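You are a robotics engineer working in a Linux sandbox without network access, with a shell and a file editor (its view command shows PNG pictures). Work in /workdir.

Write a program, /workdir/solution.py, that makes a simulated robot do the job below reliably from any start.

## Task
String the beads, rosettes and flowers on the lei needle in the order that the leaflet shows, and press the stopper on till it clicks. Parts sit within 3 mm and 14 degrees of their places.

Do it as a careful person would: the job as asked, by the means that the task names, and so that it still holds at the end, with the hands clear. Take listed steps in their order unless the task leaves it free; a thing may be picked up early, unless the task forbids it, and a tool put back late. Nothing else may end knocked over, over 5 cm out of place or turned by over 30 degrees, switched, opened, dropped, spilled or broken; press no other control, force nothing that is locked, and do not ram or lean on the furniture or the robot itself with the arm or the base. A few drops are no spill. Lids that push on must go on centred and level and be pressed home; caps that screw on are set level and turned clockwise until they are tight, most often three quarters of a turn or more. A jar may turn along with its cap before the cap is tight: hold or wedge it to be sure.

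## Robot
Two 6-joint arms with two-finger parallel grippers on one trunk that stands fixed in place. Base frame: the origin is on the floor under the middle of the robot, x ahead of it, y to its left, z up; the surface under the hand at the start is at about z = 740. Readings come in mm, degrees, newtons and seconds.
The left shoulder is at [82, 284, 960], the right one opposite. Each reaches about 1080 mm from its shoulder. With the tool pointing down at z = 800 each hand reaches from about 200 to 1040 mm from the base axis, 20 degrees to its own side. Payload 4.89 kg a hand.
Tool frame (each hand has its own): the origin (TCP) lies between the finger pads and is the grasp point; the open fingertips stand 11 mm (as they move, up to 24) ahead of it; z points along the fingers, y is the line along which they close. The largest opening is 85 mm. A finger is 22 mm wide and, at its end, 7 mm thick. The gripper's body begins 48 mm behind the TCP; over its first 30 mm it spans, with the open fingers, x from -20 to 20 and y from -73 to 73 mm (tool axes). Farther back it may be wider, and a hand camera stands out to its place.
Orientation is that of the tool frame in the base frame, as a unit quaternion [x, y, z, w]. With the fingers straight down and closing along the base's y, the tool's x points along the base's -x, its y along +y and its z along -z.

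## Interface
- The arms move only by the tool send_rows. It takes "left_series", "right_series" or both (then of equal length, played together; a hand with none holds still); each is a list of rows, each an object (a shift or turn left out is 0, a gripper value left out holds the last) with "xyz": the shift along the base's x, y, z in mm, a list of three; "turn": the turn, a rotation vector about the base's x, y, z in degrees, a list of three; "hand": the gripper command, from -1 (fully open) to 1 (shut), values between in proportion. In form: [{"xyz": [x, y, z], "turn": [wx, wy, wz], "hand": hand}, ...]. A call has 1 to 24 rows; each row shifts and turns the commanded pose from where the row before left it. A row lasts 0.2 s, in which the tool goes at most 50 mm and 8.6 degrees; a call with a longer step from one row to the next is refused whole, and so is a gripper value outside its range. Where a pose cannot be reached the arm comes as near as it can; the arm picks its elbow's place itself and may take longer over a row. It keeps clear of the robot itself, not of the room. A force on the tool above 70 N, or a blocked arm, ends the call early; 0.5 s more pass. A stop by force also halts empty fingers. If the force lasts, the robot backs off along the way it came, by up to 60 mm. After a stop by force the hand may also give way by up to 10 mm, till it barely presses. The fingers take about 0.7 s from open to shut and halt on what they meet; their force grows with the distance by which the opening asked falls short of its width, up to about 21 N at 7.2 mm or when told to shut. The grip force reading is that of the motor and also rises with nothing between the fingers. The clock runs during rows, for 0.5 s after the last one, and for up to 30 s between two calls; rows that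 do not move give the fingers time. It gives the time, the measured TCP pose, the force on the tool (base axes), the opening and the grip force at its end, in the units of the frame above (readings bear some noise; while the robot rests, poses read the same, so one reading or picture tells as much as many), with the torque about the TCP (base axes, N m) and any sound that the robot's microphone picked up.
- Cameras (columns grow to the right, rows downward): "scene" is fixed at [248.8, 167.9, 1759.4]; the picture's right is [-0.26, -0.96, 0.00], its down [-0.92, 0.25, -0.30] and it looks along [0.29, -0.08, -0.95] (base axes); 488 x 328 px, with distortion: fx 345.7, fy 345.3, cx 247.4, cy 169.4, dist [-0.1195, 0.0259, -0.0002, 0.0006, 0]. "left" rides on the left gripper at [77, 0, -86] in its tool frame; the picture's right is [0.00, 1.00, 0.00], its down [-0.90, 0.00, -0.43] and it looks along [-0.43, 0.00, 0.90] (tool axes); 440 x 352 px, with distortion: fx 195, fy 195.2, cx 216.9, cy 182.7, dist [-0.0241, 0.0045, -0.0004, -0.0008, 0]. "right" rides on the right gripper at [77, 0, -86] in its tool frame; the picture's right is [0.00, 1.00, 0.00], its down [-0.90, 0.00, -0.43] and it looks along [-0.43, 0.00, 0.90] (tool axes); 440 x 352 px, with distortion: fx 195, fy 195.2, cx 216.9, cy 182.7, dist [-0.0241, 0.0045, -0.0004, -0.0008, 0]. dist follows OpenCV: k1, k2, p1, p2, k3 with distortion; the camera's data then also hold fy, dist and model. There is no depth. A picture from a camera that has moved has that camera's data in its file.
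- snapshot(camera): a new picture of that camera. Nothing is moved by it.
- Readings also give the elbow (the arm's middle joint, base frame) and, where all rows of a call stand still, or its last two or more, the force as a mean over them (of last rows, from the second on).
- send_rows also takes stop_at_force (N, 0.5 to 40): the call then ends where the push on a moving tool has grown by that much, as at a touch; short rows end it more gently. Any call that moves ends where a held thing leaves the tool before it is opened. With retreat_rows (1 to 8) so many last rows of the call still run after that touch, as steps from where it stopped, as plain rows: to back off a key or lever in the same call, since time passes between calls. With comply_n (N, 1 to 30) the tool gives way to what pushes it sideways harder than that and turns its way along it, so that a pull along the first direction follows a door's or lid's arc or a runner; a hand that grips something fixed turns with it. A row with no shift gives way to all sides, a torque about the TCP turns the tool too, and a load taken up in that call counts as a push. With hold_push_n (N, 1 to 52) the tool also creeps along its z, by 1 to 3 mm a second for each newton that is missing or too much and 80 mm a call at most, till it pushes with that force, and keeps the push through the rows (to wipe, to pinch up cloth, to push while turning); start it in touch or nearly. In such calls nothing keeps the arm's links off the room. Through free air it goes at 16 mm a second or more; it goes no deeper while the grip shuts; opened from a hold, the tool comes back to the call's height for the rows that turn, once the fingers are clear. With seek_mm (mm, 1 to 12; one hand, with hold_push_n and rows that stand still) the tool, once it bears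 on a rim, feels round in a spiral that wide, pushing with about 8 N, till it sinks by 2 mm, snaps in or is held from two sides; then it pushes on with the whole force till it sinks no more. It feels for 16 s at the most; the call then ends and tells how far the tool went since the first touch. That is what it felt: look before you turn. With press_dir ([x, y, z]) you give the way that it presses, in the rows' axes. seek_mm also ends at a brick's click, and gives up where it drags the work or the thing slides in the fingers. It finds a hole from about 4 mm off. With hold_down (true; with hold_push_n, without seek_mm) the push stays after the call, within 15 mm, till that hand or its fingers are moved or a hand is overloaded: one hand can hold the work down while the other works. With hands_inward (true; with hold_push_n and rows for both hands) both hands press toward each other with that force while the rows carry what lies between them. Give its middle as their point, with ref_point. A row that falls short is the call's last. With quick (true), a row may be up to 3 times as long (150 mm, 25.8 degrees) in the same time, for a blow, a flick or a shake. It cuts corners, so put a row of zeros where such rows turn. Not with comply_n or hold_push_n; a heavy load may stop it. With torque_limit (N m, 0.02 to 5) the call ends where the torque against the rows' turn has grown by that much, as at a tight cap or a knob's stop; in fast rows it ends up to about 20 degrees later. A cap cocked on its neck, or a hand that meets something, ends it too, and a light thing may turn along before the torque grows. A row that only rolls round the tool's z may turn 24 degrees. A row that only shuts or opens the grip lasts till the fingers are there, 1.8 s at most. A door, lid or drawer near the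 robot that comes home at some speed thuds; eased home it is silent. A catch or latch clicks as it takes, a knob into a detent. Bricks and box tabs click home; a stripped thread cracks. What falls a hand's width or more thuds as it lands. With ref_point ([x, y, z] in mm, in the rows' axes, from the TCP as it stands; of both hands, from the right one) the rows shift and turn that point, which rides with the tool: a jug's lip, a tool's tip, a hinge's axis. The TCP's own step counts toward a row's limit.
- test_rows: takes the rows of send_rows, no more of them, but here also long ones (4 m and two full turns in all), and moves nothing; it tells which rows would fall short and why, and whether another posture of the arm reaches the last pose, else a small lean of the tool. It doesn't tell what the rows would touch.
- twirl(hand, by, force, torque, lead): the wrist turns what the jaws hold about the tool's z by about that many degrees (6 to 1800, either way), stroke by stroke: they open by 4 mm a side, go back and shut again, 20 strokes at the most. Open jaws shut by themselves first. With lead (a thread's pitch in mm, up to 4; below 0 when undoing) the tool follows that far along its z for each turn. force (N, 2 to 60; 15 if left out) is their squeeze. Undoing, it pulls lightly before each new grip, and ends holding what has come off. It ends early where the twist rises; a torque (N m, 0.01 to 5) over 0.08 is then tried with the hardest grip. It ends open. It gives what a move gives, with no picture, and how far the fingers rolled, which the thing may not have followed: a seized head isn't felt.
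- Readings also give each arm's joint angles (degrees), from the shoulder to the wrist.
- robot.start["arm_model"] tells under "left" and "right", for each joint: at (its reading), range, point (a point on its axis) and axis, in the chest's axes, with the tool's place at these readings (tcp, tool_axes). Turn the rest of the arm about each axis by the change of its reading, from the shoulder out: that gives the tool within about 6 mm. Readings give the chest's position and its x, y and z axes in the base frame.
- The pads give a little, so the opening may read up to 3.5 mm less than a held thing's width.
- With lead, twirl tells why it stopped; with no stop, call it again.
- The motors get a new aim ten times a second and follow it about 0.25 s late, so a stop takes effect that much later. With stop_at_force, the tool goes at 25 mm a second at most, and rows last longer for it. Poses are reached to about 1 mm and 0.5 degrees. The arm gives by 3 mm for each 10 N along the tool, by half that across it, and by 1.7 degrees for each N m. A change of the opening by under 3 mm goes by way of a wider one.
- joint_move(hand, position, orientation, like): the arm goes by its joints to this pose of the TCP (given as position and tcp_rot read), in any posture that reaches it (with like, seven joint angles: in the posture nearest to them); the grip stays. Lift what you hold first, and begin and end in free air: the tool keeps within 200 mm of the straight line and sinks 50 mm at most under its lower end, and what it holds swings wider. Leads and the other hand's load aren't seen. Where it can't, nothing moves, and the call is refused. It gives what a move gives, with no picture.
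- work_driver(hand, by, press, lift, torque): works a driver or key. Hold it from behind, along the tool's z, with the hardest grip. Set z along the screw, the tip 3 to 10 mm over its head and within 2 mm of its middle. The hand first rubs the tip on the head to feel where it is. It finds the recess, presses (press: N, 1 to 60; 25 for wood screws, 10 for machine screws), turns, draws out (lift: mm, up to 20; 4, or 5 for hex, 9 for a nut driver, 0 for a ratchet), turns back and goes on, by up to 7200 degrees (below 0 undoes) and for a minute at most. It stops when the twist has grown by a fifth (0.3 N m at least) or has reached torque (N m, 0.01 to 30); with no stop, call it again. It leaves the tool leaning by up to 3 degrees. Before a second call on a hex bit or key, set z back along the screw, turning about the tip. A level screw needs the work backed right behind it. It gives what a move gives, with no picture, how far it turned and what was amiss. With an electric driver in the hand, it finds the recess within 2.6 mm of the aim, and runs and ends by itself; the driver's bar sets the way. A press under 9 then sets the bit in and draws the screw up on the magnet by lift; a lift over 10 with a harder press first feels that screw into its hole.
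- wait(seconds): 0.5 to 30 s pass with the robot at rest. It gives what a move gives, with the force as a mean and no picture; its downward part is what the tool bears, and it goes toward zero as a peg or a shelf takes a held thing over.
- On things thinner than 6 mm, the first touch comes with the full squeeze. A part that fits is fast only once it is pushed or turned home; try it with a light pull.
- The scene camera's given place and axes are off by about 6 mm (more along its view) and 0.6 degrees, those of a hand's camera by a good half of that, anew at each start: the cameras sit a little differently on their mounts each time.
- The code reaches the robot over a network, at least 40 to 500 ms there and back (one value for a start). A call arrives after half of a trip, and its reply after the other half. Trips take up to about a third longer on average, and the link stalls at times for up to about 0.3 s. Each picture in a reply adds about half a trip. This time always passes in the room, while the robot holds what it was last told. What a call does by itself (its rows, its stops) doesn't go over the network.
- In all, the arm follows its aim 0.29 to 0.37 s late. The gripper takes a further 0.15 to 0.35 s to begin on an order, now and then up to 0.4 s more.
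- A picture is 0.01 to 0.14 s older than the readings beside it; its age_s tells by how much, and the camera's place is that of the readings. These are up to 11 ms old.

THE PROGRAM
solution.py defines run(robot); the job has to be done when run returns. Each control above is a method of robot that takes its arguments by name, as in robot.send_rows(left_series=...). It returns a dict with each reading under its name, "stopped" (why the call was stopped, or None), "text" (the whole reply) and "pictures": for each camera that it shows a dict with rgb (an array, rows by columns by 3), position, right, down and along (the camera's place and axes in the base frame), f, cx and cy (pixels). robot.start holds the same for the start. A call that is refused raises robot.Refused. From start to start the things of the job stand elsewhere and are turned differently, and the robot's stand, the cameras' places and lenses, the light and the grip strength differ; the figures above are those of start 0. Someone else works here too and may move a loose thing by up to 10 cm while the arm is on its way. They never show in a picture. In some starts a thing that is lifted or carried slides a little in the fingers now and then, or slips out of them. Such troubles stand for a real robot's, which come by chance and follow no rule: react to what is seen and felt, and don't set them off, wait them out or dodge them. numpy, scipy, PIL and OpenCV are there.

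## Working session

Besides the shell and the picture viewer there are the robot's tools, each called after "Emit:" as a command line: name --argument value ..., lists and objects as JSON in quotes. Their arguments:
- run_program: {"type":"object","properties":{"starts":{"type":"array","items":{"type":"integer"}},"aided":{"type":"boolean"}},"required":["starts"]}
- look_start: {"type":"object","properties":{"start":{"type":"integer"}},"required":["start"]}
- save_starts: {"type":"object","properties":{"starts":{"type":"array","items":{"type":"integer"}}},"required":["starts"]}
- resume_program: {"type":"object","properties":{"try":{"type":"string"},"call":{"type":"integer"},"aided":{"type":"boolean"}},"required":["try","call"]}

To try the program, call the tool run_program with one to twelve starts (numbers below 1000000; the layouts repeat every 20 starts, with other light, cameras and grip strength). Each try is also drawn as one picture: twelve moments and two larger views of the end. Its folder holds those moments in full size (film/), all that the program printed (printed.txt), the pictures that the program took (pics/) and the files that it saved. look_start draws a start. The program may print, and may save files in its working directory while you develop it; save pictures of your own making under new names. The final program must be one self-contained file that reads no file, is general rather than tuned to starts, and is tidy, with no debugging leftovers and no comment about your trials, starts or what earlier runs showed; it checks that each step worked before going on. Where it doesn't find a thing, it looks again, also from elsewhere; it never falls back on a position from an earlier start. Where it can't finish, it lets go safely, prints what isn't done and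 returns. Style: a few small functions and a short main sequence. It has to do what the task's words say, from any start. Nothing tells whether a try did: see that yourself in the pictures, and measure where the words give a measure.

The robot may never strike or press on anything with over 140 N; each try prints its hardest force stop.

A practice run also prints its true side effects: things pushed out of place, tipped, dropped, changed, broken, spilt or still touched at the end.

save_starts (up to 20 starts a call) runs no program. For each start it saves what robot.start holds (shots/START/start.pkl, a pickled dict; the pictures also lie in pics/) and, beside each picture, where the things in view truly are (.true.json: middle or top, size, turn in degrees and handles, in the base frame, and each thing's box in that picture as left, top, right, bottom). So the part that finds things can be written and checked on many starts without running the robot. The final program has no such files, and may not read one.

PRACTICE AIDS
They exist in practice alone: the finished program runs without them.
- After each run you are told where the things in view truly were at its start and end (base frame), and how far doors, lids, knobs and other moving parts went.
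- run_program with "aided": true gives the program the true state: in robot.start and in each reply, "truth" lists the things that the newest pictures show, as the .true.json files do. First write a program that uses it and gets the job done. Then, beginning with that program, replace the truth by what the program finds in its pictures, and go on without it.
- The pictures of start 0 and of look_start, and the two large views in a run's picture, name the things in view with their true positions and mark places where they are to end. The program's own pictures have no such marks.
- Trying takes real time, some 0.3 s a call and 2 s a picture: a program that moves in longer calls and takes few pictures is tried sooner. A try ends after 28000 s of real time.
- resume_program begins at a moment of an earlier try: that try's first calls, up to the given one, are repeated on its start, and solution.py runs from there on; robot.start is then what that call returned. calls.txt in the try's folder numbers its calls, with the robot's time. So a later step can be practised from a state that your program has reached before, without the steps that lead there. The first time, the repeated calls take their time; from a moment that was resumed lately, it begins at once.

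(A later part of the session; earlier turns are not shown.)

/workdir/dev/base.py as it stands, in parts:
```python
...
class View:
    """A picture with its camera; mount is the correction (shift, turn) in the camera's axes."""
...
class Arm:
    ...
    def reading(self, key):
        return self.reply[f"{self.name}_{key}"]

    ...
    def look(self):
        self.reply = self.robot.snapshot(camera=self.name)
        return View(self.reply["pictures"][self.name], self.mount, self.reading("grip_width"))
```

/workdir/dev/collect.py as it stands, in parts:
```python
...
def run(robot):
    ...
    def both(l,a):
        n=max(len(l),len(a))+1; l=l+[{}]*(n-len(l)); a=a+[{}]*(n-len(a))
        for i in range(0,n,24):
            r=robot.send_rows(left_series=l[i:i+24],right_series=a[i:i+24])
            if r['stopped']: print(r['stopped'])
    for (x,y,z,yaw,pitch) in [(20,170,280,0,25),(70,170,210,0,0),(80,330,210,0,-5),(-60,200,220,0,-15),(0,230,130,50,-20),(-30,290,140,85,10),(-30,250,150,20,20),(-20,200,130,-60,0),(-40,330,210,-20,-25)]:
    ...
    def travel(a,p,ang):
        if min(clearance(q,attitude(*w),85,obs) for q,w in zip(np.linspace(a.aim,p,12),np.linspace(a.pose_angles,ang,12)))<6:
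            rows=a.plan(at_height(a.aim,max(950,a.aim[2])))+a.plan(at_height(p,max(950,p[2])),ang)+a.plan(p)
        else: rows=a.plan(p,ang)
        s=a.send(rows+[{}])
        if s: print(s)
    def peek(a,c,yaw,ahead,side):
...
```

Emit:
run_program --starts '[20,22,23,24,25,27,28,29,31,34,36,39]' --aided true

```text
start 20: the program crashed; ended at 3 s after 2 calls; force stops 0; side effects: none; picture: runs/008_start20/film.png
truly, at the start (base frame, mm): glass bead middle [755.0, 250.0, 747.0], turned -38.0 degrees; ribbon rosette middle [670.0, 198.0, 762.0], turned -73.0 degrees; lei flower middle [570.0, -261.0, 761.0], turned -56.0 degrees; pearl bead middle [513.0, -122.0, 757.0], turned 63.0 degrees; ribbon rosette middle [670.0, 290.0, 762.0], turned -22.0 degrees; lei flower middle [670.0, -176.0, 761.0], turned -5.0 degrees; glass bead middle [500.0, 267.0, 757.0], turned -78.0 degrees; ribbon rosette middle [570.0, 198.0, 762.0], turned 29.0 degrees; lei flower middle [570.0, -176.0, 761.0], turned 46.0 degrees; pearl bead middle [470.0, 118.0, 747.0], turned -109.0 degrees; ribbon rosette middle [570.0, 290.0, 762.0], turned 80.0 degrees; lei flower middle [670.0, -261.0, 761.0], turned 97.0 degrees; glass bead middle [670.0, 358.0, 748.0], turned 173.0 degrees; needle stopper middle [737.0, -276.0, 760.0], turned -40.0 degrees; strand petal board middle [620.0, -193.0, 751.0], turned -90.0 degrees; lei needle stand middle [610.0, 10.0, 820.0], turned -90.0 degrees
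truly, at the end (base frame, mm): glass bead middle [755.0, 250.0, 747.0], turned -38.0 degrees; ribbon rosette middle [670.0, 198.0, 762.0], turned -73.0 degrees; lei flower middle [570.0, -261.0, 761.0], turned -56.0 degrees; pearl bead middle [513.0, -122.0, 757.0], turned 63.0 degrees; ribbon rosette middle [670.0, 290.0, 762.0], turned -22.0 degrees; lei flower middle [670.0, -176.0, 761.0], turned -5.0 degrees; glass bead middle [500.0, 267.0, 757.0], turned -78.0 degrees; ribbon rosette middle [570.0, 198.0, 762.0], turned 29.0 degrees; lei flower middle [570.0, -176.0, 761.0], turned 46.0 degrees; ribbon rosette middle [570.0, 290.0, 762.0], turned 80.0 degrees; lei flower middle [670.0, -261.0, 761.0], turned 97.0 degrees; glass bead middle [670.0, 358.0, 748.0], turned 173.0 degrees; needle stopper middle [737.0, -276.0, 760.0], turned -40.0 degrees; strand rosette board middle [620.0, 213.0, 751.0], turned -90.0 degrees; strand petal board middle [620.0, -193.0, 751.0], turned -90.0 degrees; lei needle stand middle [610.0, 10.0, 820.0], turned -90.0 degrees
Traceback (most recent call last):
  File "solution.py", line 241, in run
    for a in (L,A): data[a.name].append(a.look().picture); note(a.reply)
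                                        ~~~~~~^^
  File "solution.py", line 224, in look
    return View(self.reply["pictures"][self.name], self.mount, self.reading("grip_width"))
                                                               ~~~~~~~~~~~~^^^^^^^^^^^^^^
  File "solution.py", line 191, in reading
    return self.reply[f"{self.name}_{key}"]
           ~~~~~~~~~~^^^^^^^^^^^^^^^^^^^^^^
KeyError: 'left_grip_width'

start 22: the program crashed; ended at 3 s after 2 calls; force stops 0; side effects: none; picture: runs/008_start22/film.png
truly, at the start (base frame, mm): glass bead middle [906.0, 312.0, 748.0], turned -77.0 degrees; ribbon rosette middle [820.0, 199.0, 762.0], turned -73.0 degrees; lei flower middle [711.0, -266.0, 761.0], turned -60.0 degrees; pearl bead middle [691.0, 5.0, 750.0], turned -18.0 degrees; ribbon rosette middle [820.0, 291.0, 762.0], turned -22.0 degrees; lei flower middle [817.0, -188.0, 761.0], turned -9.0 degrees; glass bead middle [856.0, 86.0, 757.0], turned -83.0 degrees; ribbon rosette middle [720.0, 199.0, 762.0], turned 29.0 degrees; lei flower middle [717.0, -181.0, 761.0], turned 42.0 degrees; pearl bead middle [607.0, 84.0, 747.0], turned -178.0 degrees; ribbon rosette middle [720.0, 291.0, 762.0], turned 80.0 degrees; lei flower middle [811.0, -273.0, 761.0], turned 93.0 degrees; glass bead middle [832.0, 33.0, 750.0], turned -38.0 degrees; needle stopper middle [852.0, -109.0, 761.0], turned 104.0 degrees; strand petal board middle [766.0, -202.0, 751.0], turned -94.0 degrees; lei needle stand middle [760.0, 10.0, 820.0], turned -90.0 degrees
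truly, at the end (base frame, mm): glass bead middle [906.0, 312.0, 748.0], turned -77.0 degrees; ribbon rosette middle [820.0, 199.0, 762.0], turned -73.0 degrees; lei flower middle [711.0, -266.0, 761.0], turned -60.0 degrees; pearl bead middle [691.0, 5.0, 750.0], turned -18.0 degrees; ribbon rosette middle [820.0, 291.0, 762.0], turned -22.0 degrees; lei flower middle [817.0, -188.0, 761.0], turned -9.0 degrees; glass bead middle [856.0, 86.0, 757.0], turned -83.0 degrees; ribbon rosette middle [720.0, 199.0, 762.0], turned 29.0 degrees; lei flower middle [717.0, -181.0, 761.0], turned 42.0 degrees; pearl bead middle [607.0, 84.0, 747.0], turned -178.0 degrees; ribbon rosette middle [720.0, 291.0, 762.0], turned 80.0 degrees; lei flower middle [811.0, -273.0, 761.0], turned 93.0 degrees; glass bead middle [832.0, 33.0, 750.0], turned -38.0 degrees; needle stopper middle [852.0, -109.0, 761.0], turned 104.0 degrees; strand petal board middle [766.0, -202.0, 751.0], turned -94.0 degrees; strand rosette board middle [770.0, 213.0, 751.0], turned -90.0 degrees
Traceback (most recent call last):
  File "solution.py", line 241, in run
    for a in (L,A): data[a.name].append(a.look().picture); note(a.reply)
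                                        ~~~~~~^^
  File "solution.py", line 224, in look
    return View(self.reply["pictures"][self.name], self.mount, self.reading("grip_width"))
                                                               ~~~~~~~~~~~~^^^^^^^^^^^^^^
  File "solution.py", line 191, in reading
    return self.reply[f"{self.name}_{key}"]
           ~~~~~~~~~~^^^^^^^^^^^^^^^^^^^^^^
KeyError: 'left_grip_width'

start 23: the program crashed; ended at 2 s after 2 calls; force stops 0; side effects: none; picture: runs/008_start23/film.png
truly, at the start (base frame, mm): glass bead middle [420.0, 345.0, 747.0], turned 105.0 degrees; ribbon rosette middle [620.0, 298.0, 762.0], turned -73.0 degrees; lei flower middle [520.0, -161.0, 761.0], turned -56.0 degrees; pearl bead middle [610.0, -246.0, 747.0], turned 65.0 degrees; ribbon rosette middle [620.0, 390.0, 762.0], turned -22.0 degrees; lei flower middle [620.0, -76.0, 761.0], turned -5.0 degrees; glass bead middle [483.0, 114.0, 750.0], turned -92.0 degrees; ribbon rosette middle [520.0, 299.0, 762.0], turned 29.0 degrees; lei flower middle [520.0, -76.0, 761.0], turned 46.0 degrees; pearl bead middle [417.0, -151.0, 748.0], turned -79.0 degrees; ribbon rosette middle [520.0, 391.0, 762.0], turned 80.0 degrees; lei flower middle [620.0, -161.0, 761.0], turned 97.0 degrees; glass bead middle [451.0, 168.0, 750.0], turned -33.0 degrees; needle stopper middle [422.0, 206.0, 750.0], turned 13.0 degrees; strand petal board middle [570.0, -93.0, 751.0], turned -90.0 degrees; strand rosette board middle [570.0, 313.0, 751.0], turned -90.0 degrees
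truly, at the end (base frame, mm): glass bead middle [420.0, 345.0, 747.0], turned 105.0 degrees; ribbon rosette middle [620.0, 298.0, 762.0], turned -73.0 degrees; lei flower middle [520.0, -161.0, 761.0], turned -56.0 degrees; pearl bead middle [610.0, -246.0, 747.0], turned 65.0 degrees; ribbon rosette middle [620.0, 390.0, 762.0], turned -22.0 degrees; lei flower middle [620.0, -76.0, 761.0], turned -5.0 degrees; glass bead middle [483.0, 114.0, 750.0], turned -92.0 degrees; ribbon rosette middle [520.0, 299.0, 762.0], turned 29.0 degrees; lei flower middle [520.0, -76.0, 761.0], turned 46.0 degrees; pearl bead middle [417.0, -151.0, 748.0], turned -79.0 degrees; ribbon rosette middle [520.0, 391.0, 762.0], turned 80.0 degrees; lei flower middle [620.0, -161.0, 761.0], turned 97.0 degrees; glass bead middle [451.0, 168.0, 750.0], turned -33.0 degrees; needle stopper middle [422.0, 206.0, 750.0], turned 13.0 degrees; strand petal board middle [570.0, -93.0, 751.0], turned -90.0 degrees; strand rosette board middle [570.0, 313.0, 751.0], turned -90.0 degrees
Traceback (most recent call last):
  File "solution.py", line 241, in run
    for a in (L,A): data[a.name].append(a.look().picture); note(a.reply)
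                                        ~~~~~~^^
  File "solution.py", line 224, in look
    return View(self.reply["pictures"][self.name], self.mount, self.reading("grip_width"))
                                                               ~~~~~~~~~~~~^^^^^^^^^^^^^^
  File "solution.py", line 191, in reading
    return self.reply[f"{self.name}_{key}"]
           ~~~~~~~~~~^^^^^^^^^^^^^^^^^^^^^^
KeyError: 'left_grip_width'

start 24: the program crashed; ended at 2 s after 2 calls; force stops 0; side effects: none; picture: runs/008_start24/film.png
truly, at the start (base frame, mm): glass bead middle [757.0, 127.0, 748.0], turned 100.0 degrees; ribbon rosette middle [670.0, 199.0, 762.0], turned -73.0 degrees; lei flower middle [570.0, -261.0, 761.0], turned -56.0 degrees; pearl bead middle [485.0, -303.0, 747.0], turned 143.0 degrees; ribbon rosette middle [670.0, 291.0, 762.0], turned -22.0 degrees; lei flower middle [670.0, -176.0, 762.0], turned -5.0 degrees; glass bead middle [614.0, 388.0, 747.0], turned -170.0 degrees; ribbon rosette middle [570.0, 199.0, 762.0], turned 29.0 degrees; lei flower middle [570.0, -176.0, 761.0], turned 46.0 degrees; pearl bead middle [711.0, -57.0, 749.0], turned 154.0 degrees; ribbon rosette middle [570.0, 291.0, 762.0], turned 80.0 degrees; lei flower middle [670.0, -261.0, 761.0], turned 97.0 degrees; glass bead middle [755.0, 275.0, 747.0], turned 145.0 degrees; needle stopper middle [464.0, -17.0, 750.0], turned -70.0 degrees; strand petal board middle [620.0, -193.0, 751.0], turned -90.0 degrees; lei needle stand middle [610.0, 10.0, 820.0], turned -90.0 degrees
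truly, at the end (base frame, mm): glass bead middle [757.0, 127.0, 748.0], turned 100.0 degrees; ribbon rosette middle [670.0, 199.0, 762.0], turned -73.0 degrees; lei flower middle [570.0, -261.0, 761.0], turned -56.0 degrees; ribbon rosette middle [670.0, 291.0, 762.0], turned -22.0 degrees; lei flower middle [670.0, -176.0, 762.0], turned -5.0 degrees; glass bead middle [614.0, 388.0, 747.0], turned -170.0 degrees; ribbon rosette middle [570.0, 199.0, 762.0], turned 29.0 degrees; lei flower middle [570.0, -176.0, 761.0], turned 46.0 degrees; pearl bead middle [711.0, -57.0, 749.0], turned 154.0 degrees; ribbon rosette middle [570.0, 291.0, 762.0], turned 80.0 degrees; lei flower middle [670.0, -261.0, 761.0], turned 97.0 degrees; glass bead middle [755.0, 275.0, 747.0], turned 145.0 degrees; needle stopper middle [464.0, -17.0, 750.0], turned -70.0 degrees; strand petal board middle [620.0, -193.0, 751.0], turned -90.0 degrees; strand rosette board middle [620.0, 213.0, 751.0], turned -90.0 degrees; lei needle stand middle [610.0, 10.0, 820.0], turned -90.0 degrees
Traceback (most recent call last):
  File "solution.py", line 241, in run
    for a in (L,A): data[a.name].append(a.look().picture); note(a.reply)
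                                        ~~~~~~^^
  File "solution.py", line 224, in look
    return View(self.reply["pictures"][self.name], self.mount, self.reading("grip_width"))
                                                               ~~~~~~~~~~~~^^^^^^^^^^^^^^
  File "solution.py", line 191, in reading
    return self.reply[f"{self.name}_{key}"]
           ~~~~~~~~~~^^^^^^^^^^^^^^^^^^^^^^
KeyError: 'left_grip_width'

start 25: the program crashed; ended at 3 s after 2 calls; force stops 0; side effects: none; picture: runs/008_start25/film.png
truly, at the start (base frame, mm): glass bead middle [436.0, 260.0, 749.0], turned -122.0 degrees; ribbon rosette middle [620.0, 248.0, 762.0], turned -73.0 degrees; lei flower middle [520.0, -210.0, 761.0], turned -56.0 degrees; pearl bead middle [645.0, 9.0, 750.0], turned 59.0 degrees; ribbon rosette middle [620.0, 341.0, 762.0], turned -22.0 degrees; lei flower middle [620.0, -125.0, 761.0], turned -5.0 degrees; glass bead middle [610.0, 440.0, 747.0], turned 10.0 degrees; ribbon rosette middle [520.0, 249.0, 762.0], turned 29.0 degrees; lei flower middle [520.0, -125.0, 761.0], turned 46.0 degrees; pearl bead middle [411.0, 165.0, 747.0], turned 128.0 degrees; ribbon rosette middle [520.0, 341.0, 762.0], turned 80.0 degrees; lei flower middle [620.0, -210.0, 761.0], turned 97.0 degrees; glass bead middle [488.0, 102.0, 750.0], turned -92.0 degrees; needle stopper middle [539.0, -23.0, 760.0], turned -80.0 degrees; strand petal board middle [570.0, -143.0, 751.0], turned -90.0 degrees; lei needle stand middle [560.0, 60.0, 820.0], turned -90.0 degrees
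truly, at the end (base frame, mm): glass bead middle [436.0, 260.0, 749.0], turned -122.0 degrees; ribbon rosette middle [620.0, 248.0, 762.0], turned -73.0 degrees; lei flower middle [520.0, -210.0, 761.0], turned -56.0 degrees; pearl bead middle [645.0, 9.0, 750.0], turned 59.0 degrees; ribbon rosette middle [620.0, 341.0, 762.0], turned -22.0 degrees; lei flower middle [620.0, -125.0, 761.0], turned -5.0 degrees; glass bead middle [610.0, 440.0, 747.0], turned 10.0 degrees; ribbon rosette middle [520.0, 249.0, 762.0], turned 29.0 degrees; lei flower middle [520.0, -125.0, 761.0], turned 46.0 degrees; pearl bead middle [411.0, 165.0, 747.0], turned 128.0 degrees; ribbon rosette middle [520.0, 341.0, 762.0], turned 80.0 degrees; lei flower middle [620.0, -210.0, 761.0], turned 97.0 degrees; glass bead middle [488.0, 102.0, 750.0], turned -92.0 degrees; needle stopper middle [539.0, -23.0, 760.0], turned -80.0 degrees; strand rosette board middle [570.0, 263.0, 751.0], turned -90.0 degrees; strand petal board middle [570.0, -143.0, 751.0], turned -90.0 degrees
Traceback (most recent call last):
  File "solution.py", line 241, in run
    for a in (L,A): data[a.name].append(a.look().picture); note(a.reply)
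                                        ~~~~~~^^
  File "solution.py", line 224, in look
    return View(self.reply["pictures"][self.name], self.mount, self.reading("grip_width"))
                                                               ~~~~~~~~~~~~^^^^^^^^^^^^^^
  File "solution.py", line 191, in reading
    return self.reply[f"{self.name}_{key}"]
           ~~~~~~~~~~^^^^^^^^^^^^^^^^^^^^^^
KeyError: 'left_grip_width'

start 27: the program crashed; ended at 2 s after 2 calls; force stops 0; side effects: none; picture: runs/008_start27/film.png
truly, at the start (base frame, mm): glass bead middle [869.0, 181.0, 757.0], turned -172.0 degrees; ribbon rosette middle [820.0, 248.0, 762.0], turned -73.0 degrees; lei flower middle [720.0, -211.0, 761.0], turned -56.0 degrees; pearl bead middle [903.0, -101.0, 749.0], turned -176.0 degrees; ribbon rosette middle [820.0, 340.0, 762.0], turned -22.0 degrees; lei flower middle [820.0, -126.0, 761.0], turned -5.0 degrees; glass bead middle [636.0, 373.0, 747.0], turned 118.0 degrees; ribbon rosette middle [720.0, 248.0, 762.0], turned 29.0 degrees; lei flower middle [720.0, -126.0, 761.0], turned 46.0 degrees; pearl bead middle [853.0, 5.0, 750.0], turned -8.0 degrees; ribbon rosette middle [720.0, 340.0, 762.0], turned 80.0 degrees; lei flower middle [820.0, -211.0, 761.0], turned 97.0 degrees; glass bead middle [878.0, 106.0, 750.0], turned -175.0 degrees; needle stopper middle [635.0, 25.0, 750.0], turned -154.0 degrees; strand rosette board middle [770.0, 263.0, 751.0], turned -90.0 degrees; strand petal board middle [770.0, -143.0, 751.0], turned -90.0 degrees
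truly, at the end (base frame, mm): glass bead middle [869.0, 181.0, 757.0], turned -172.0 degrees; ribbon rosette middle [820.0, 248.0, 762.0], turned -73.0 degrees; lei flower middle [720.0, -211.0, 761.0], turned -56.0 degrees; pearl bead middle [903.0, -101.0, 749.0], turned -176.0 degrees; ribbon rosette middle [820.0, 340.0, 762.0], turned -22.0 degrees; lei flower middle [820.0, -126.0, 761.0], turned -5.0 degrees; glass bead middle [636.0, 373.0, 747.0], turned 118.0 degrees; ribbon rosette middle [720.0, 248.0, 762.0], turned 29.0 degrees; lei flower middle [720.0, -126.0, 761.0], turned 46.0 degrees; pearl bead middle [853.0, 5.0, 750.0], turned -8.0 degrees; ribbon rosette middle [720.0, 340.0, 762.0], turned 80.0 degrees; lei flower middle [820.0, -211.0, 761.0], turned 97.0 degrees; glass bead middle [878.0, 106.0, 750.0], turned -175.0 degrees; needle stopper middle [635.0, 25.0, 750.0], turned -154.0 degrees; strand rosette board middle [770.0, 263.0, 751.0], turned -90.0 degrees; strand petal board middle [770.0, -143.0, 751.0], turned -90.0 degrees
Traceback (most recent call last):
  File "solution.py", line 241, in run
    for a in (L,A): data[a.name].append(a.look().picture); note(a.reply)
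                                        ~~~~~~^^
  File "solution.py", line 224, in look
    return View(self.reply["pictures"][self.name], self.mount, self.reading("grip_width"))
                                                               ~~~~~~~~~~~~^^^^^^^^^^^^^^
  File "solution.py", line 191, in reading
    return self.reply[f"{self.name}_{key}"]
           ~~~~~~~~~~^^^^^^^^^^^^^^^^^^^^^^
KeyError: 'left_grip_width'

start 28: the program crashed; ended at 3 s after 2 calls; force stops 0; side effects: none; picture: runs/008_start28/film.png
truly, at the start (base frame, mm): glass bead middle [777.0, 168.0, 750.0], turned 60.0 degrees; ribbon rosette middle [720.0, 298.0, 762.0], turned -73.0 degrees; lei flower middle [620.0, -161.0, 761.0], turned -56.0 degrees; pearl bead middle [530.0, -200.0, 747.0], turned -85.0 degrees; ribbon rosette middle [720.0, 390.0, 762.0], turned -22.0 degrees; lei flower middle [720.0, -76.0, 761.0], turned -5.0 degrees; glass bead middle [576.0, 132.0, 750.0], turned 112.0 degrees; ribbon rosette middle [620.0, 299.0, 762.0], turned 29.0 degrees; lei flower middle [620.0, -76.0, 761.0], turned 46.0 degrees; pearl bead middle [788.0, -119.0, 757.0], turned 167.0 degrees; ribbon rosette middle [620.0, 391.0, 762.0], turned 80.0 degrees; lei flower middle [720.0, -161.0, 761.0], turned 97.0 degrees; glass bead middle [835.0, 318.0, 748.0], turned 57.0 degrees; needle stopper middle [740.0, 142.0, 753.0], turned 69.0 degrees; strand petal board middle [670.0, -93.0, 751.0], turned -90.0 degrees; strand rosette board middle [670.0, 313.0, 751.0], turned -90.0 degrees
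truly, at the end (base frame, mm): glass bead middle [777.0, 168.0, 750.0], turned 60.0 degrees; ribbon rosette middle [720.0, 298.0, 762.0], turned -73.0 degrees; lei flower middle [620.0, -161.0, 761.0], turned -56.0 degrees; ribbon rosette middle [720.0, 390.0, 762.0], turned -22.0 degrees; lei flower middle [720.0, -76.0, 761.0], turned -5.0 degrees; glass bead middle [576.0, 132.0, 750.0], turned 112.0 degrees; ribbon rosette middle [620.0, 299.0, 762.0], turned 29.0 degrees; lei flower middle [620.0, -76.0, 761.0], turned 46.0 degrees; pearl bead middle [788.0, -119.0, 757.0], turned 167.0 degrees; ribbon rosette middle [620.0, 391.0, 762.0], turned 80.0 degrees; lei flower middle [720.0, -161.0, 761.0], turned 97.0 degrees; glass bead middle [835.0, 318.0, 748.0], turned 57.0 degrees; needle stopper middle [740.0, 142.0, 753.0], turned 69.0 degrees; strand rosette board middle [670.0, 313.0, 751.0], turned -90.0 degrees; strand petal board middle [670.0, -93.0, 751.0], turned -90.0 degrees; lei needle stand middle [660.0, 110.0, 820.0], turned -90.0 degrees
Traceback (most recent call last):
  File "solution.py", line 241, in run
    for a in (L,A): data[a.name].append(a.look().picture); note(a.reply)
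                                        ~~~~~~^^
  File "solution.py", line 224, in look
    return View(self.reply["pictures"][self.name], self.mount, self.reading("grip_width"))
                                                               ~~~~~~~~~~~~^^^^^^^^^^^^^^
  File "solution.py", line 191, in reading
    return self.reply[f"{self.name}_{key}"]
           ~~~~~~~~~~^^^^^^^^^^^^^^^^^^^^^^
KeyError: 'left_grip_width'

start 29: the program crashed; ended at 2 s after 2 calls; force stops 0; side effects: none; picture: runs/008_start29/film.png
truly, at the start (base frame, mm): glass bead middle [506.0, -191.0, 747.0], turned 10.0 degrees; ribbon rosette middle [720.0, 98.0, 762.0], turned -73.0 degrees; lei flower middle [620.0, -361.0, 761.0], turned -56.0 degrees; pearl bead middle [676.0, -448.0, 747.0], turned -111.0 degrees; ribbon rosette middle [720.0, 190.0, 762.0], turned -22.0 degrees; lei flower middle [720.0, -276.0, 761.0], turned -5.0 degrees; glass bead middle [507.0, 40.0, 747.0], turned 38.0 degrees; ribbon rosette middle [620.0, 99.0, 762.0], turned 29.0 degrees; lei flower middle [620.0, -276.0, 761.0], turned 46.0 degrees; pearl bead middle [533.0, -267.0, 747.0], turned 125.0 degrees; ribbon rosette middle [620.0, 191.0, 762.0], turned 80.0 degrees; lei flower middle [720.0, -361.0, 761.0], turned 97.0 degrees; glass bead middle [741.0, -93.0, 750.0], turned -105.0 degrees; needle stopper middle [575.0, -157.0, 752.0], turned -160.0 degrees; strand rosette board middle [670.0, 113.0, 751.0], turned -90.0 degrees; lei needle stand middle [660.0, -90.0, 820.0], turned -90.0 degrees
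truly, at the end (base frame, mm): glass bead middle [506.0, -191.0, 747.0], turned 10.0 degrees; ribbon rosette middle [720.0, 98.0, 762.0], turned -73.0 degrees; lei flower middle [620.0, -361.0, 761.0], turned -56.0 degrees; pearl bead middle [676.0, -448.0, 747.0], turned -111.0 degrees; ribbon rosette middle [720.0, 190.0, 762.0], turned -22.0 degrees; lei flower middle [720.0, -276.0, 761.0], turned -5.0 degrees; glass bead middle [507.0, 40.0, 747.0], turned 38.0 degrees; ribbon rosette middle [620.0, 99.0, 762.0], turned 29.0 degrees; lei flower middle [620.0, -276.0, 761.0], turned 46.0 degrees; pearl bead middle [533.0, -267.0, 747.0], turned 125.0 degrees; ribbon rosette middle [620.0, 191.0, 762.0], turned 80.0 degrees; lei flower middle [720.0, -361.0, 761.0], turned 97.0 degrees; glass bead middle [741.0, -93.0, 750.0], turned -105.0 degrees; needle stopper middle [575.0, -157.0, 752.0], turned -160.0 degrees; strand rosette board middle [670.0, 113.0, 751.0], turned -90.0 degrees; strand petal board middle [670.0, -293.0, 751.0], turned -90.0 degrees
Traceback (most recent call last):
  File "solution.py", line 241, in run
    for a in (L,A): data[a.name].append(a.look().picture); note(a.reply)
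                                        ~~~~~~^^
  File "solution.py", line 224, in look
    return View(self.reply["pictures"][self.name], self.mount, self.reading("grip_width"))
                                                               ~~~~~~~~~~~~^^^^^^^^^^^^^^
  File "solution.py", line 191, in reading
    return self.reply[f"{self.name}_{key}"]
           ~~~~~~~~~~^^^^^^^^^^^^^^^^^^^^^^
KeyError: 'left_grip_width'

start 31: the program crashed; ended at 2 s after 2 calls; force stops 0; side effects: none; picture: runs/008_start31/film.png
truly, at the start (base frame, mm): glass bead middle [845.0, 77.0, 749.0], turned 120.0 degrees; ribbon rosette middle [770.0, 199.0, 762.0], turned -73.0 degrees; lei flower middle [670.0, -261.0, 761.0], turned -56.0 degrees; pearl bead middle [753.0, -359.0, 747.0], turned 52.0 degrees; ribbon rosette middle [770.0, 291.0, 762.0], turned -22.0 degrees; lei flower middle [770.0, -176.0, 761.0], turned -5.0 degrees; glass bead middle [798.0, 68.0, 750.0], turned 164.0 degrees; ribbon rosette middle [670.0, 199.0, 762.0], turned 29.0 degrees; lei flower middle [670.0, -176.0, 761.0], turned 46.0 degrees; pearl bead middle [819.0, 12.0, 750.0], turned 126.0 degrees; ribbon rosette middle [670.0, 291.0, 762.0], turned 80.0 degrees; lei flower middle [770.0, -261.0, 761.0], turned 97.0 degrees; glass bead middle [559.0, 77.0, 747.0], turned 103.0 degrees; needle stopper middle [561.0, -43.0, 750.0], turned 36.0 degrees; strand petal board middle [720.0, -193.0, 751.0], turned -90.0 degrees; strand rosette board middle [720.0, 213.0, 751.0], turned -90.0 degrees
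truly, at the end (base frame, mm): glass bead middle [845.0, 77.0, 749.0], turned 120.0 degrees; ribbon rosette middle [770.0, 199.0, 762.0], turned -73.0 degrees; lei flower middle [670.0, -261.0, 761.0], turned -56.0 degrees; pearl bead middle [753.0, -359.0, 747.0], turned 52.0 degrees; ribbon rosette middle [770.0, 291.0, 762.0], turned -22.0 degrees; lei flower middle [770.0, -176.0, 761.0], turned -5.0 degrees; glass bead middle [798.0, 68.0, 750.0], turned 164.0 degrees; ribbon rosette middle [670.0, 199.0, 762.0], turned 29.0 degrees; lei flower middle [670.0, -176.0, 761.0], turned 46.0 degrees; pearl bead middle [819.0, 12.0, 750.0], turned 126.0 degrees; ribbon rosette middle [670.0, 291.0, 762.0], turned 80.0 degrees; lei flower middle [770.0, -261.0, 761.0], turned 97.0 degrees; glass bead middle [559.0, 77.0, 747.0], turned 103.0 degrees; needle stopper middle [561.0, -43.0, 750.0], turned 36.0 degrees; strand rosette board middle [720.0, 213.0, 751.0], turned -90.0 degrees; strand petal board middle [720.0, -193.0, 751.0], turned -90.0 degrees
Traceback (most recent call last):
  File "solution.py", line 241, in run
    for a in (L,A): data[a.name].append(a.look().picture); note(a.reply)
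                                        ~~~~~~^^
  File "solution.py", line 224, in look
    return View(self.reply["pictures"][self.name], self.mount, self.reading("grip_width"))
                                                               ~~~~~~~~~~~~^^^^^^^^^^^^^^
  File "solution.py", line 191, in reading
    return self.reply[f"{self.name}_{key}"]
           ~~~~~~~~~~^^^^^^^^^^^^^^^^^^^^^^
KeyError: 'left_grip_width'

start 34: the program crashed; ended at 2 s after 2 calls; force stops 0; side effects: none; picture: runs/008_start34/film.png
truly, at the start (base frame, mm): glass bead middle [734.0, 125.0, 757.0], turned 96.0 degrees; ribbon rosette middle [670.0, 148.0, 762.0], turned -73.0 degrees; lei flower middle [570.0, -310.0, 761.0], turned -56.0 degrees; pearl bead middle [737.0, -236.0, 757.0], turned -70.0 degrees; ribbon rosette middle [670.0, 240.0, 762.0], turned -22.0 degrees; lei flower middle [670.0, -225.0, 761.0], turned -5.0 degrees; glass bead middle [485.0, 76.0, 747.0], turned -74.0 degrees; ribbon rosette middle [570.0, 148.0, 762.0], turned 29.0 degrees; lei flower middle [570.0, -225.0, 761.0], turned 46.0 degrees; pearl bead middle [480.0, -243.0, 747.0], turned 5.0 degrees; ribbon rosette middle [570.0, 240.0, 762.0], turned 80.0 degrees; lei flower middle [670.0, -310.0, 761.0], turned 97.0 degrees; glass bead middle [459.0, -87.0, 747.0], turned -178.0 degrees; needle stopper middle [626.0, -392.0, 748.0], turned 8.0 degrees; strand rosette board middle [620.0, 163.0, 751.0], turned -90.0 degrees; strand petal board middle [620.0, -243.0, 751.0], turned -90.0 degrees
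truly, at the end (base frame, mm): glass bead middle [734.0, 125.0, 757.0], turned 96.0 degrees; ribbon rosette middle [670.0, 148.0, 762.0], turned -73.0 degrees; lei flower middle [570.0, -310.0, 761.0], turned -56.0 degrees; pearl bead middle [737.0, -236.0, 757.0], turned -70.0 degrees; ribbon rosette middle [670.0, 240.0, 762.0], turned -22.0 degrees; lei flower middle [670.0, -225.0, 761.0], turned -5.0 degrees; glass bead middle [485.0, 76.0, 747.0], turned -74.0 degrees; ribbon rosette middle [570.0, 148.0, 762.0], turned 29.0 degrees; lei flower middle [570.0, -225.0, 761.0], turned 46.0 degrees; pearl bead middle [480.0, -243.0, 747.0], turned 5.0 degrees; ribbon rosette middle [570.0, 240.0, 762.0], turned 80.0 degrees; lei flower middle [670.0, -310.0, 761.0], turned 97.0 degrees; glass bead middle [459.0, -87.0, 747.0], turned -178.0 degrees; needle stopper middle [626.0, -392.0, 748.0], turned 8.0 degrees; strand rosette board middle [620.0, 163.0, 751.0], turned -90.0 degrees; strand petal board middle [620.0, -243.0, 751.0], turned -90.0 degrees
Traceback (most recent call last):
  File "solution.py", line 241, in run
    for a in (L,A): data[a.name].append(a.look().picture); note(a.reply)
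                                        ~~~~~~^^
  File "solution.py", line 224, in look
    return View(self.reply["pictures"][self.name], self.mount, self.reading("grip_width"))
                                                               ~~~~~~~~~~~~^^^^^^^^^^^^^^
  File "solution.py", line 191, in reading
    return self.reply[f"{self.name}_{key}"]
           ~~~~~~~~~~^^^^^^^^^^^^^^^^^^^^^^
KeyError: 'left_grip_width'

start 36: the program crashed; ended at 2 s after 2 calls; force stops 0; side effects: none; picture: runs/008_start36/film.png
truly, at the start (base frame, mm): glass bead middle [570.0, 258.0, 747.0], turned -160.0 degrees; ribbon rosette middle [770.0, 249.0, 762.0], turned -73.0 degrees; lei flower middle [670.0, -211.0, 761.0], turned -56.0 degrees; pearl bead middle [826.0, 89.0, 750.0], turned 131.0 degrees; ribbon rosette middle [770.0, 341.0, 762.0], turned -22.0 degrees; lei flower middle [770.0, -126.0, 761.0], turned -5.0 degrees; glass bead middle [615.0, 381.0, 757.0], turned 36.0 degrees; ribbon rosette middle [670.0, 249.0, 762.0], turned 29.0 degrees; lei flower middle [670.0, -126.0, 761.0], turned 46.0 degrees; pearl bead middle [566.0, -177.0, 747.0], turned 156.0 degrees; ribbon rosette middle [670.0, 341.0, 762.0], turned 80.0 degrees; lei flower middle [770.0, -211.0, 761.0], turned 97.0 degrees; glass bead middle [837.0, 276.0, 757.0], turned 149.0 degrees; needle stopper middle [868.0, -91.0, 748.0], turned 54.0 degrees; strand petal board middle [720.0, -143.0, 751.0], turned -90.0 degrees; lei needle stand middle [710.0, 60.0, 820.0], turned -90.0 degrees
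truly, at the end (base frame, mm): ribbon rosette middle [770.0, 249.0, 762.0], turned -73.0 degrees; lei flower middle [670.0, -211.0, 761.0], turned -56.0 degrees; pearl bead middle [826.0, 89.0, 750.0], turned 131.0 degrees; ribbon rosette middle [770.0, 341.0, 762.0], turned -22.0 degrees; lei flower middle [770.0, -126.0, 761.0], turned -5.0 degrees; glass bead middle [615.0, 381.0, 757.0], turned 36.0 degrees; ribbon rosette middle [670.0, 249.0, 762.0], turned 29.0 degrees; lei flower middle [670.0, -126.0, 761.0], turned 46.0 degrees; pearl bead middle [566.0, -177.0, 747.0], turned 156.0 degrees; ribbon rosette middle [670.0, 341.0, 762.0], turned 80.0 degrees; lei flower middle [770.0, -211.0, 761.0], turned 97.0 degrees; glass bead middle [837.0, 276.0, 757.0], turned 149.0 degrees; needle stopper middle [868.0, -91.0, 748.0], turned 54.0 degrees; strand rosette board middle [720.0, 263.0, 751.0], turned -90.0 degrees; strand petal board middle [720.0, -143.0, 751.0], turned -90.0 degrees; lei needle stand middle [710.0, 60.0, 820.0], turned -90.0 degrees
Traceback (most recent call last):
  File "solution.py", line 241, in run
    for a in (L,A): data[a.name].append(a.look().picture); note(a.reply)
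                                        ~~~~~~^^
  File "solution.py", line 224, in look
    return View(self.reply["pictures"][self.name], self.mount, self.reading("grip_width"))
                                                               ~~~~~~~~~~~~^^^^^^^^^^^^^^
  File "solution.py", line 191, in reading
    return self.reply[f"{self.name}_{key}"]
           ~~~~~~~~~~^^^^^^^^^^^^^^^^^^^^^^
KeyError: 'left_grip_width'

start 39: the program crashed; ended at 2 s after 2 calls; force stops 0; side effects: none; picture: runs/008_start39/film.png
truly, at the start (base frame, mm): glass bead middle [664.0, 316.0, 757.0], turned -30.0 degrees; ribbon rosette middle [820.0, 198.0, 762.0], turned -73.0 degrees; lei flower middle [720.0, -260.0, 761.0], turned -56.0 degrees; pearl bead middle [662.0, -197.0, 757.0], turned -149.0 degrees; ribbon rosette middle [820.0, 290.0, 762.0], turned -22.0 degrees; lei flower middle [820.0, -175.0, 761.0], turned -5.0 degrees; glass bead middle [824.0, 101.0, 757.0], turned -31.0 degrees; ribbon rosette middle [720.0, 198.0, 762.0], turned 29.0 degrees; lei flower middle [720.0, -175.0, 761.0], turned 46.0 degrees; pearl bead middle [891.0, -39.0, 750.0], turned -31.0 degrees; ribbon rosette middle [720.0, 290.0, 762.0], turned 80.0 degrees; lei flower middle [820.0, -260.0, 761.0], turned 97.0 degrees; glass bead middle [621.0, 138.0, 748.0], turned 139.0 degrees; needle stopper middle [831.0, -126.0, 760.0], turned -19.0 degrees; strand petal board middle [770.0, -193.0, 751.0], turned -90.0 degrees; strand rosette board middle [770.0, 213.0, 751.0], turned -90.0 degrees
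truly, at the end (base frame, mm): ribbon rosette middle [820.0, 198.0, 762.0], turned -73.0 degrees; lei flower middle [720.0, -260.0, 761.0], turned -56.0 degrees; ribbon rosette middle [820.0, 290.0, 762.0], turned -22.0 degrees; lei flower middle [820.0, -175.0, 761.0], turned -5.0 degrees; glass bead middle [824.0, 101.0, 757.0], turned -31.0 degrees; ribbon rosette middle [720.0, 198.0, 762.0], turned 29.0 degrees; lei flower middle [720.0, -175.0, 761.0], turned 46.0 degrees; pearl bead middle [891.0, -39.0, 750.0], turned -31.0 degrees; ribbon rosette middle [720.0, 290.0, 762.0], turned 80.0 degrees; lei flower middle [820.0, -260.0, 761.0], turned 97.0 degrees; needle stopper middle [831.0, -126.0, 760.0], turned -19.0 degrees; strand petal board middle [770.0, -193.0, 751.0], turned -90.0 degrees; strand rosette board middle [770.0, 213.0, 751.0], turned -90.0 degrees; strand leaflet middle [1032.0, -114.0, 873.0], turned -89.0 degrees; lei needle stand middle [760.0, 10.0, 820.0], turned -90.0 degrees; strand cutting mat middle [770.0, 10.0, 741.0], turned -90.0 degrees
Traceback (most recent call last):
  File "solution.py", line 241, in run
    for a in (L,A): data[a.name].append(a.look().picture); note(a.reply)
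                                        ~~~~~~^^
  File "solution.py", line 224, in look
    return View(self.reply["pictures"][self.name], self.mount, self.reading("grip_width"))
                                                               ~~~~~~~~~~~~^^^^^^^^^^^^^^
  File "solution.py", line 191, in reading
    return self.reply[f"{self.name}_{key}"]
           ~~~~~~~~~~^^^^^^^^^^^^^^^^^^^^^^
KeyError: 'left_grip_width'
```

```bash
cd /workdir; ls runs/008*/data.pkl | wc -l; cat runs/008*/printed.txt; df -h . | tail -1; du -sh runs
```

```text
0
Traceback (most recent call last):
  File "solution.py", line 241, in run
    for a in (L,A): data[a.name].append(a.look().picture); note(a.reply)
                                        ~~~~~~^^
  File "solution.py", line 224, in look
    return View(self.reply["pictures"][self.name], self.mount, self.reading("grip_width"))
                                                               ~~~~~~~~~~~~^^^^^^^^^^^^^^
  File "solution.py", line 191, in reading
    return self.reply[f"{self.name}_{key}"]
           ~~~~~~~~~~^^^^^^^^^^^^^^^^^^^^^^
KeyError: 'left_grip_width'
Traceback (most recent call last):
  File "solution.py", line 241, in run
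    for a in (L,A): data[a.name].append(a.look().picture); note(a.reply)
                                        ~~~~~~^^
  File "solution.py", line 224, in look
    return View(self.reply["pictures"][self.name], self.mount, self.reading("grip_width"))
                                                               ~~~~~~~~~~~~^^^^^^^^^^^^^^
  File "solution.py", line 191, in reading
    return self.reply[f"{self.name}_{key}"]
           ~~~~~~~~~~^^^^^^^^^^^^^^^^^^^^^^
KeyError: 'left_grip_width'
Traceback (most recent call last):
  File "solution.py", line 241, in run
    for a in (L,A): data[a.name].append(a.look().picture); note(a.reply)
                                        ~~~~~~^^
  File "solution.py", line 224, in look
    return View(self.reply["pictures"][self.name], self.mount, self.reading("grip_width"))
                                                               ~~~~~~~~~~~~^^^^^^^^^^^^^^
  File "solution.py", line 191, in reading
    return self.reply[f"{self.name}_{key}"]
           ~~~~~~~~~~^^^^^^^^^^^^^^^^^^^^^^
KeyError: 'left_grip_width'
Traceback (most recent call last):
  File "solution.py", line 241, in run
    for a in (L,A): data[a.name].append(a.look().picture); note(a.reply)
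                                        ~~~~~~^^
  File "solution.py", line 224, in look
    return View(self.reply["pictures"][self.name], self.mount, self.reading("grip_width"))
                                                               ~~~~~~~~~~~~^^^^^^^^^^^^^^
  File "solution.py", line 191, in reading
    return self.reply[f"{self.name}_{key}"]
           ~~~~~~~~~~^^^^^^^^^^^^^^^^^^^^^^
KeyError: 'left_grip_width'
Traceback (most recent call last):
  File "solution.py", line 241, in run
    for a in (L,A): data[a.name].append(a.look().picture); note(a.reply)
                                        ~~~~~~^^
  File "solution.py", line 224, in look
    return View(self.reply["pictures"][self.name], self.mount, self.reading("grip_width"))
                                                               ~~~~~~~~~~~~^^^^^^^^^^^^^^
  File "solution.py", line 191, in reading
    return self.reply[f"{self.name}_{key}"]
           ~~~~~~~~~~^^^^^^^^^^^^^^^^^^^^^^
KeyError: 'left_grip_width'
Traceback (most recent call last):
  File "solution.py", line 241, in run
    for a in (L,A): data[a.name].append(a.look().picture); note(a.reply)
                                        ~~~~~~^^
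  File "solution.py", line 224, in look
    return View(self.reply["pictures"][self.name], self.mount, self.reading("grip_width"))
                                                               ~~~~~~~~~~~~^^^^^^^^^^^^^^
  File "solution.py", line 191, in reading
    return self.reply[f"{self.name}_{key}"]
           ~~~~~~~~~~^^^^^^^^^^^^^^^^^^^^^^
KeyError: 'left_grip_width'
Traceback (most recent call last):
  File "solution.py", line 241, in run
    for a in (L,A): data[a.name].append(a.look().picture); note(a.reply)
                                        ~~~~~~^^
  File "solution.py", line 224, in look
    return View(self.reply["pictures"][self.name], self.mount, self.reading("grip_width"))
                                                               ~~~~~~~~~~~~^^^^^^^^^^^^^^
  File "solution.py", line 191, in reading
    return self.reply[f"{self.name}_{key}"]
           ~~~~~~~~~~^^^^^^^^^^^^^^^^^^^^^^
KeyError: 'left_grip_width'
Traceback (most recent call last):
  File "solution.py", line 241, in run
    for a in (L,A): data[a.name].append(a.look().picture); note(a.reply)
                                        ~~~~~~^^
  File "solution.py", line 224, in look
    return View(self.reply["pictures"][self.name], self.mount, self.reading("grip_width"))
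                                                               ~~~~~~~~~~~~^^^^^^^^^^^^^^
  File "solution.py", line 191, in reading
    return self.reply[f"{self.name}_{key}"]
           ~~~~~~~~~~^^^^^^^^^^^^^^^^^^^^^^
KeyError: 'left_grip_width'
Traceback (most recent call last):
  File "solution.py", line 241, in run
    for a in (L,A): data[a.name].append(a.look().picture); note(a.reply)
                                        ~~~~~~^^
  File "solution.py", line 224, in look
    return View(self.reply["pictures"][self.name], self.mount, self.reading("grip_width"))
                                                               ~~~~~~~~~~~~^^^^^^^^^^^^^^
  File "solution.py", line 191, in reading
    return self.reply[f"{self.name}_{key}"]
           ~~~~~~~~~~^^^^^^^^^^^^^^^^^^^^^^
KeyError: 'left_grip_width'
Traceback (most recent call last):
  File "solution.py", line 241, in run
    for a in (L,A): data[a.name].append(a.look().picture); note(a.reply)
                                        ~~~~~~^^
  File "solution.py", line 224, in look
    return View(self.reply["pictures"][self.name], self.mount, self.reading("grip_width"))
                                                               ~~~~~~~~~~~~^^^^^^^^^^^^^^
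  File "solution.py", line 191, in reading
    return self.reply[f"{self.name}_{key}"]
           ~~~~~~~~~~^^^^^^^^^^^^^^^^^^^^^^
KeyError: 'left_grip_width'
Traceback (most recent call last):
  File "solution.py", line 241, in run
    for a in (L,A): data[a.name].append(a.look().picture); note(a.reply)
                                        ~~~~~~^^
  File "solution.py", line 224, in look
    return View(self.reply["pictures"][self.name], self.mount, self.reading("grip_width"))
                                                               ~~~~~~~~~~~~^^^^^^^^^^^^^^
  File "solution.py", line 191, in reading
    return self.reply[f"{self.name}_{key}"]
           ~~~~~~~~~~^^^^^^^^^^^^^^^^^^^^^^
KeyError: 'left_grip_width'
Traceback (most recent call last):
  File "solution.py", line 241, in run
    for a in (L,A): data[a.name].append(a.look().picture); note(a.reply)
                                        ~~~~~~^^
  File "solution.py", line 224, in look
    return View(self.reply["pictures"][self.name], self.mount, self.reading("grip_width"))
                                                               ~~~~~~~~~~~~^^^^^^^^^^^^^^
  File "solution.py", line 191, in reading
    return self.reply[f"{self.name}_{key}"]
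           ~~~~~~~~~~^^^^^^^^^^^^^^^^^^^^^^
KeyError: 'left_grip_width'
/dev/vda        252G  1.6G   80G   2% /
189M	runsls: cannot access 'runs/008*/data.pkl': No such file or directory
```

```bash
cd /workdir; rm -rf runs/008*
python3 - <<'E'
s=open('dev/base.py').read()
s=s.replace('''        self.reply = self.robot.snapshot(camera=self.name)
        return View(self.reply["pictures"][self.name], self.mount, self.reading("grip_width"))''','''        picture = self.robot.snapshot(camera=self.name)["pictures"][self.name]
        return View(picture, self.mount, self.reading("grip_width"))''')
open('dev/base.py','w').write(s)
s=open('dev/collect.py').read()
s=s.replace("if r['stopped']: print(r['stopped'])","L.reply=A.reply=r\n            if r['stopped']: print(r['stopped'][:100])").replace("if s: print(s)","if s: print(s[:100])")
open('dev/collect.py','w').write(s)
E
cat dev/base.py dev/collect.py > solution.py
```

```text
(no output)
```

Emit:
run_program --starts '[28]' --aided true

```text
start 28: the program ran to its end; ended at 153 s after 110 calls; force stops 0; side effects: none; picture: runs/009_start28/film.png
truly, at the start (base frame, mm): glass bead middle [777.0, 168.0, 750.0], turned 60.0 degrees; ribbon rosette middle [720.0, 298.0, 762.0], turned -73.0 degrees; lei flower middle [620.0, -161.0, 761.0], turned -56.0 degrees; pearl bead middle [530.0, -200.0, 747.0], turned -85.0 degrees; ribbon rosette middle [720.0, 390.0, 762.0], turned -22.0 degrees; lei flower middle [720.0, -76.0, 761.0], turned -5.0 degrees; glass bead middle [576.0, 132.0, 750.0], turned 112.0 degrees; ribbon rosette middle [620.0, 299.0, 762.0], turned 29.0 degrees; lei flower middle [620.0, -76.0, 761.0], turned 46.0 degrees; pearl bead middle [788.0, -119.0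, 757.0], turned 167.0 degrees; ribbon rosette middle [620.0, 391.0, 762.0], turned 80.0 degrees; lei flower middle [720.0, -161.0, 761.0], turned 97.0 degrees; glass bead middle [835.0, 318.0, 748.0], turned 57.0 degrees; needle stopper middle [740.0, 142.0, 753.0], turned 69.0 degrees; strand petal board middle [670.0, -93.0, 751.0], turned -90.0 degrees; strand rosette board middle [670.0, 313.0, 751.0], turned -90.0 degrees
truly, at the end (base frame, mm): glass bead middle [777.0, 168.0, 750.0], turned 60.0 degrees; ribbon rosette middle [720.0, 298.0, 762.0], turned -73.0 degrees; lei flower middle [620.0, -161.0, 761.0], turned -56.0 degrees; pearl bead middle [530.0, -200.0, 747.0], turned -85.0 degrees; ribbon rosette middle [720.0, 390.0, 762.0], turned -22.0 degrees; lei flower middle [720.0, -76.0, 761.0], turned -5.0 degrees; glass bead middle [574.0, 81.0, 750.0], turned 109.0 degrees; ribbon rosette middle [620.0, 299.0, 762.0], turned 29.0 degrees; lei flower middle [620.0, -76.0, 761.0], turned 46.0 degrees; pearl bead middle [788.0, -119.0, 757.0], turned 167.0 degrees; ribbon rosette middle [620.0, 391.0, 762.0], turned 80.0 degrees; lei flower middle [720.0, -161.0, 761.0], turned 97.0 degrees; glass bead middle [835.0, 318.0, 748.0], turned 57.0 degrees; needle stopper middle [740.0, 142.0, 753.0], turned 70.0 degrees; strand rosette board middle [670.0, 313.0, 751.0], turned -90.0 degrees; strand petal board middle [670.0, -93.0, 751.0], turned -90.0 degrees
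```

```bash
cd /workdir; ls runs/009*/data.pkl
```

```text
runs/009_start28/data.pkl
```

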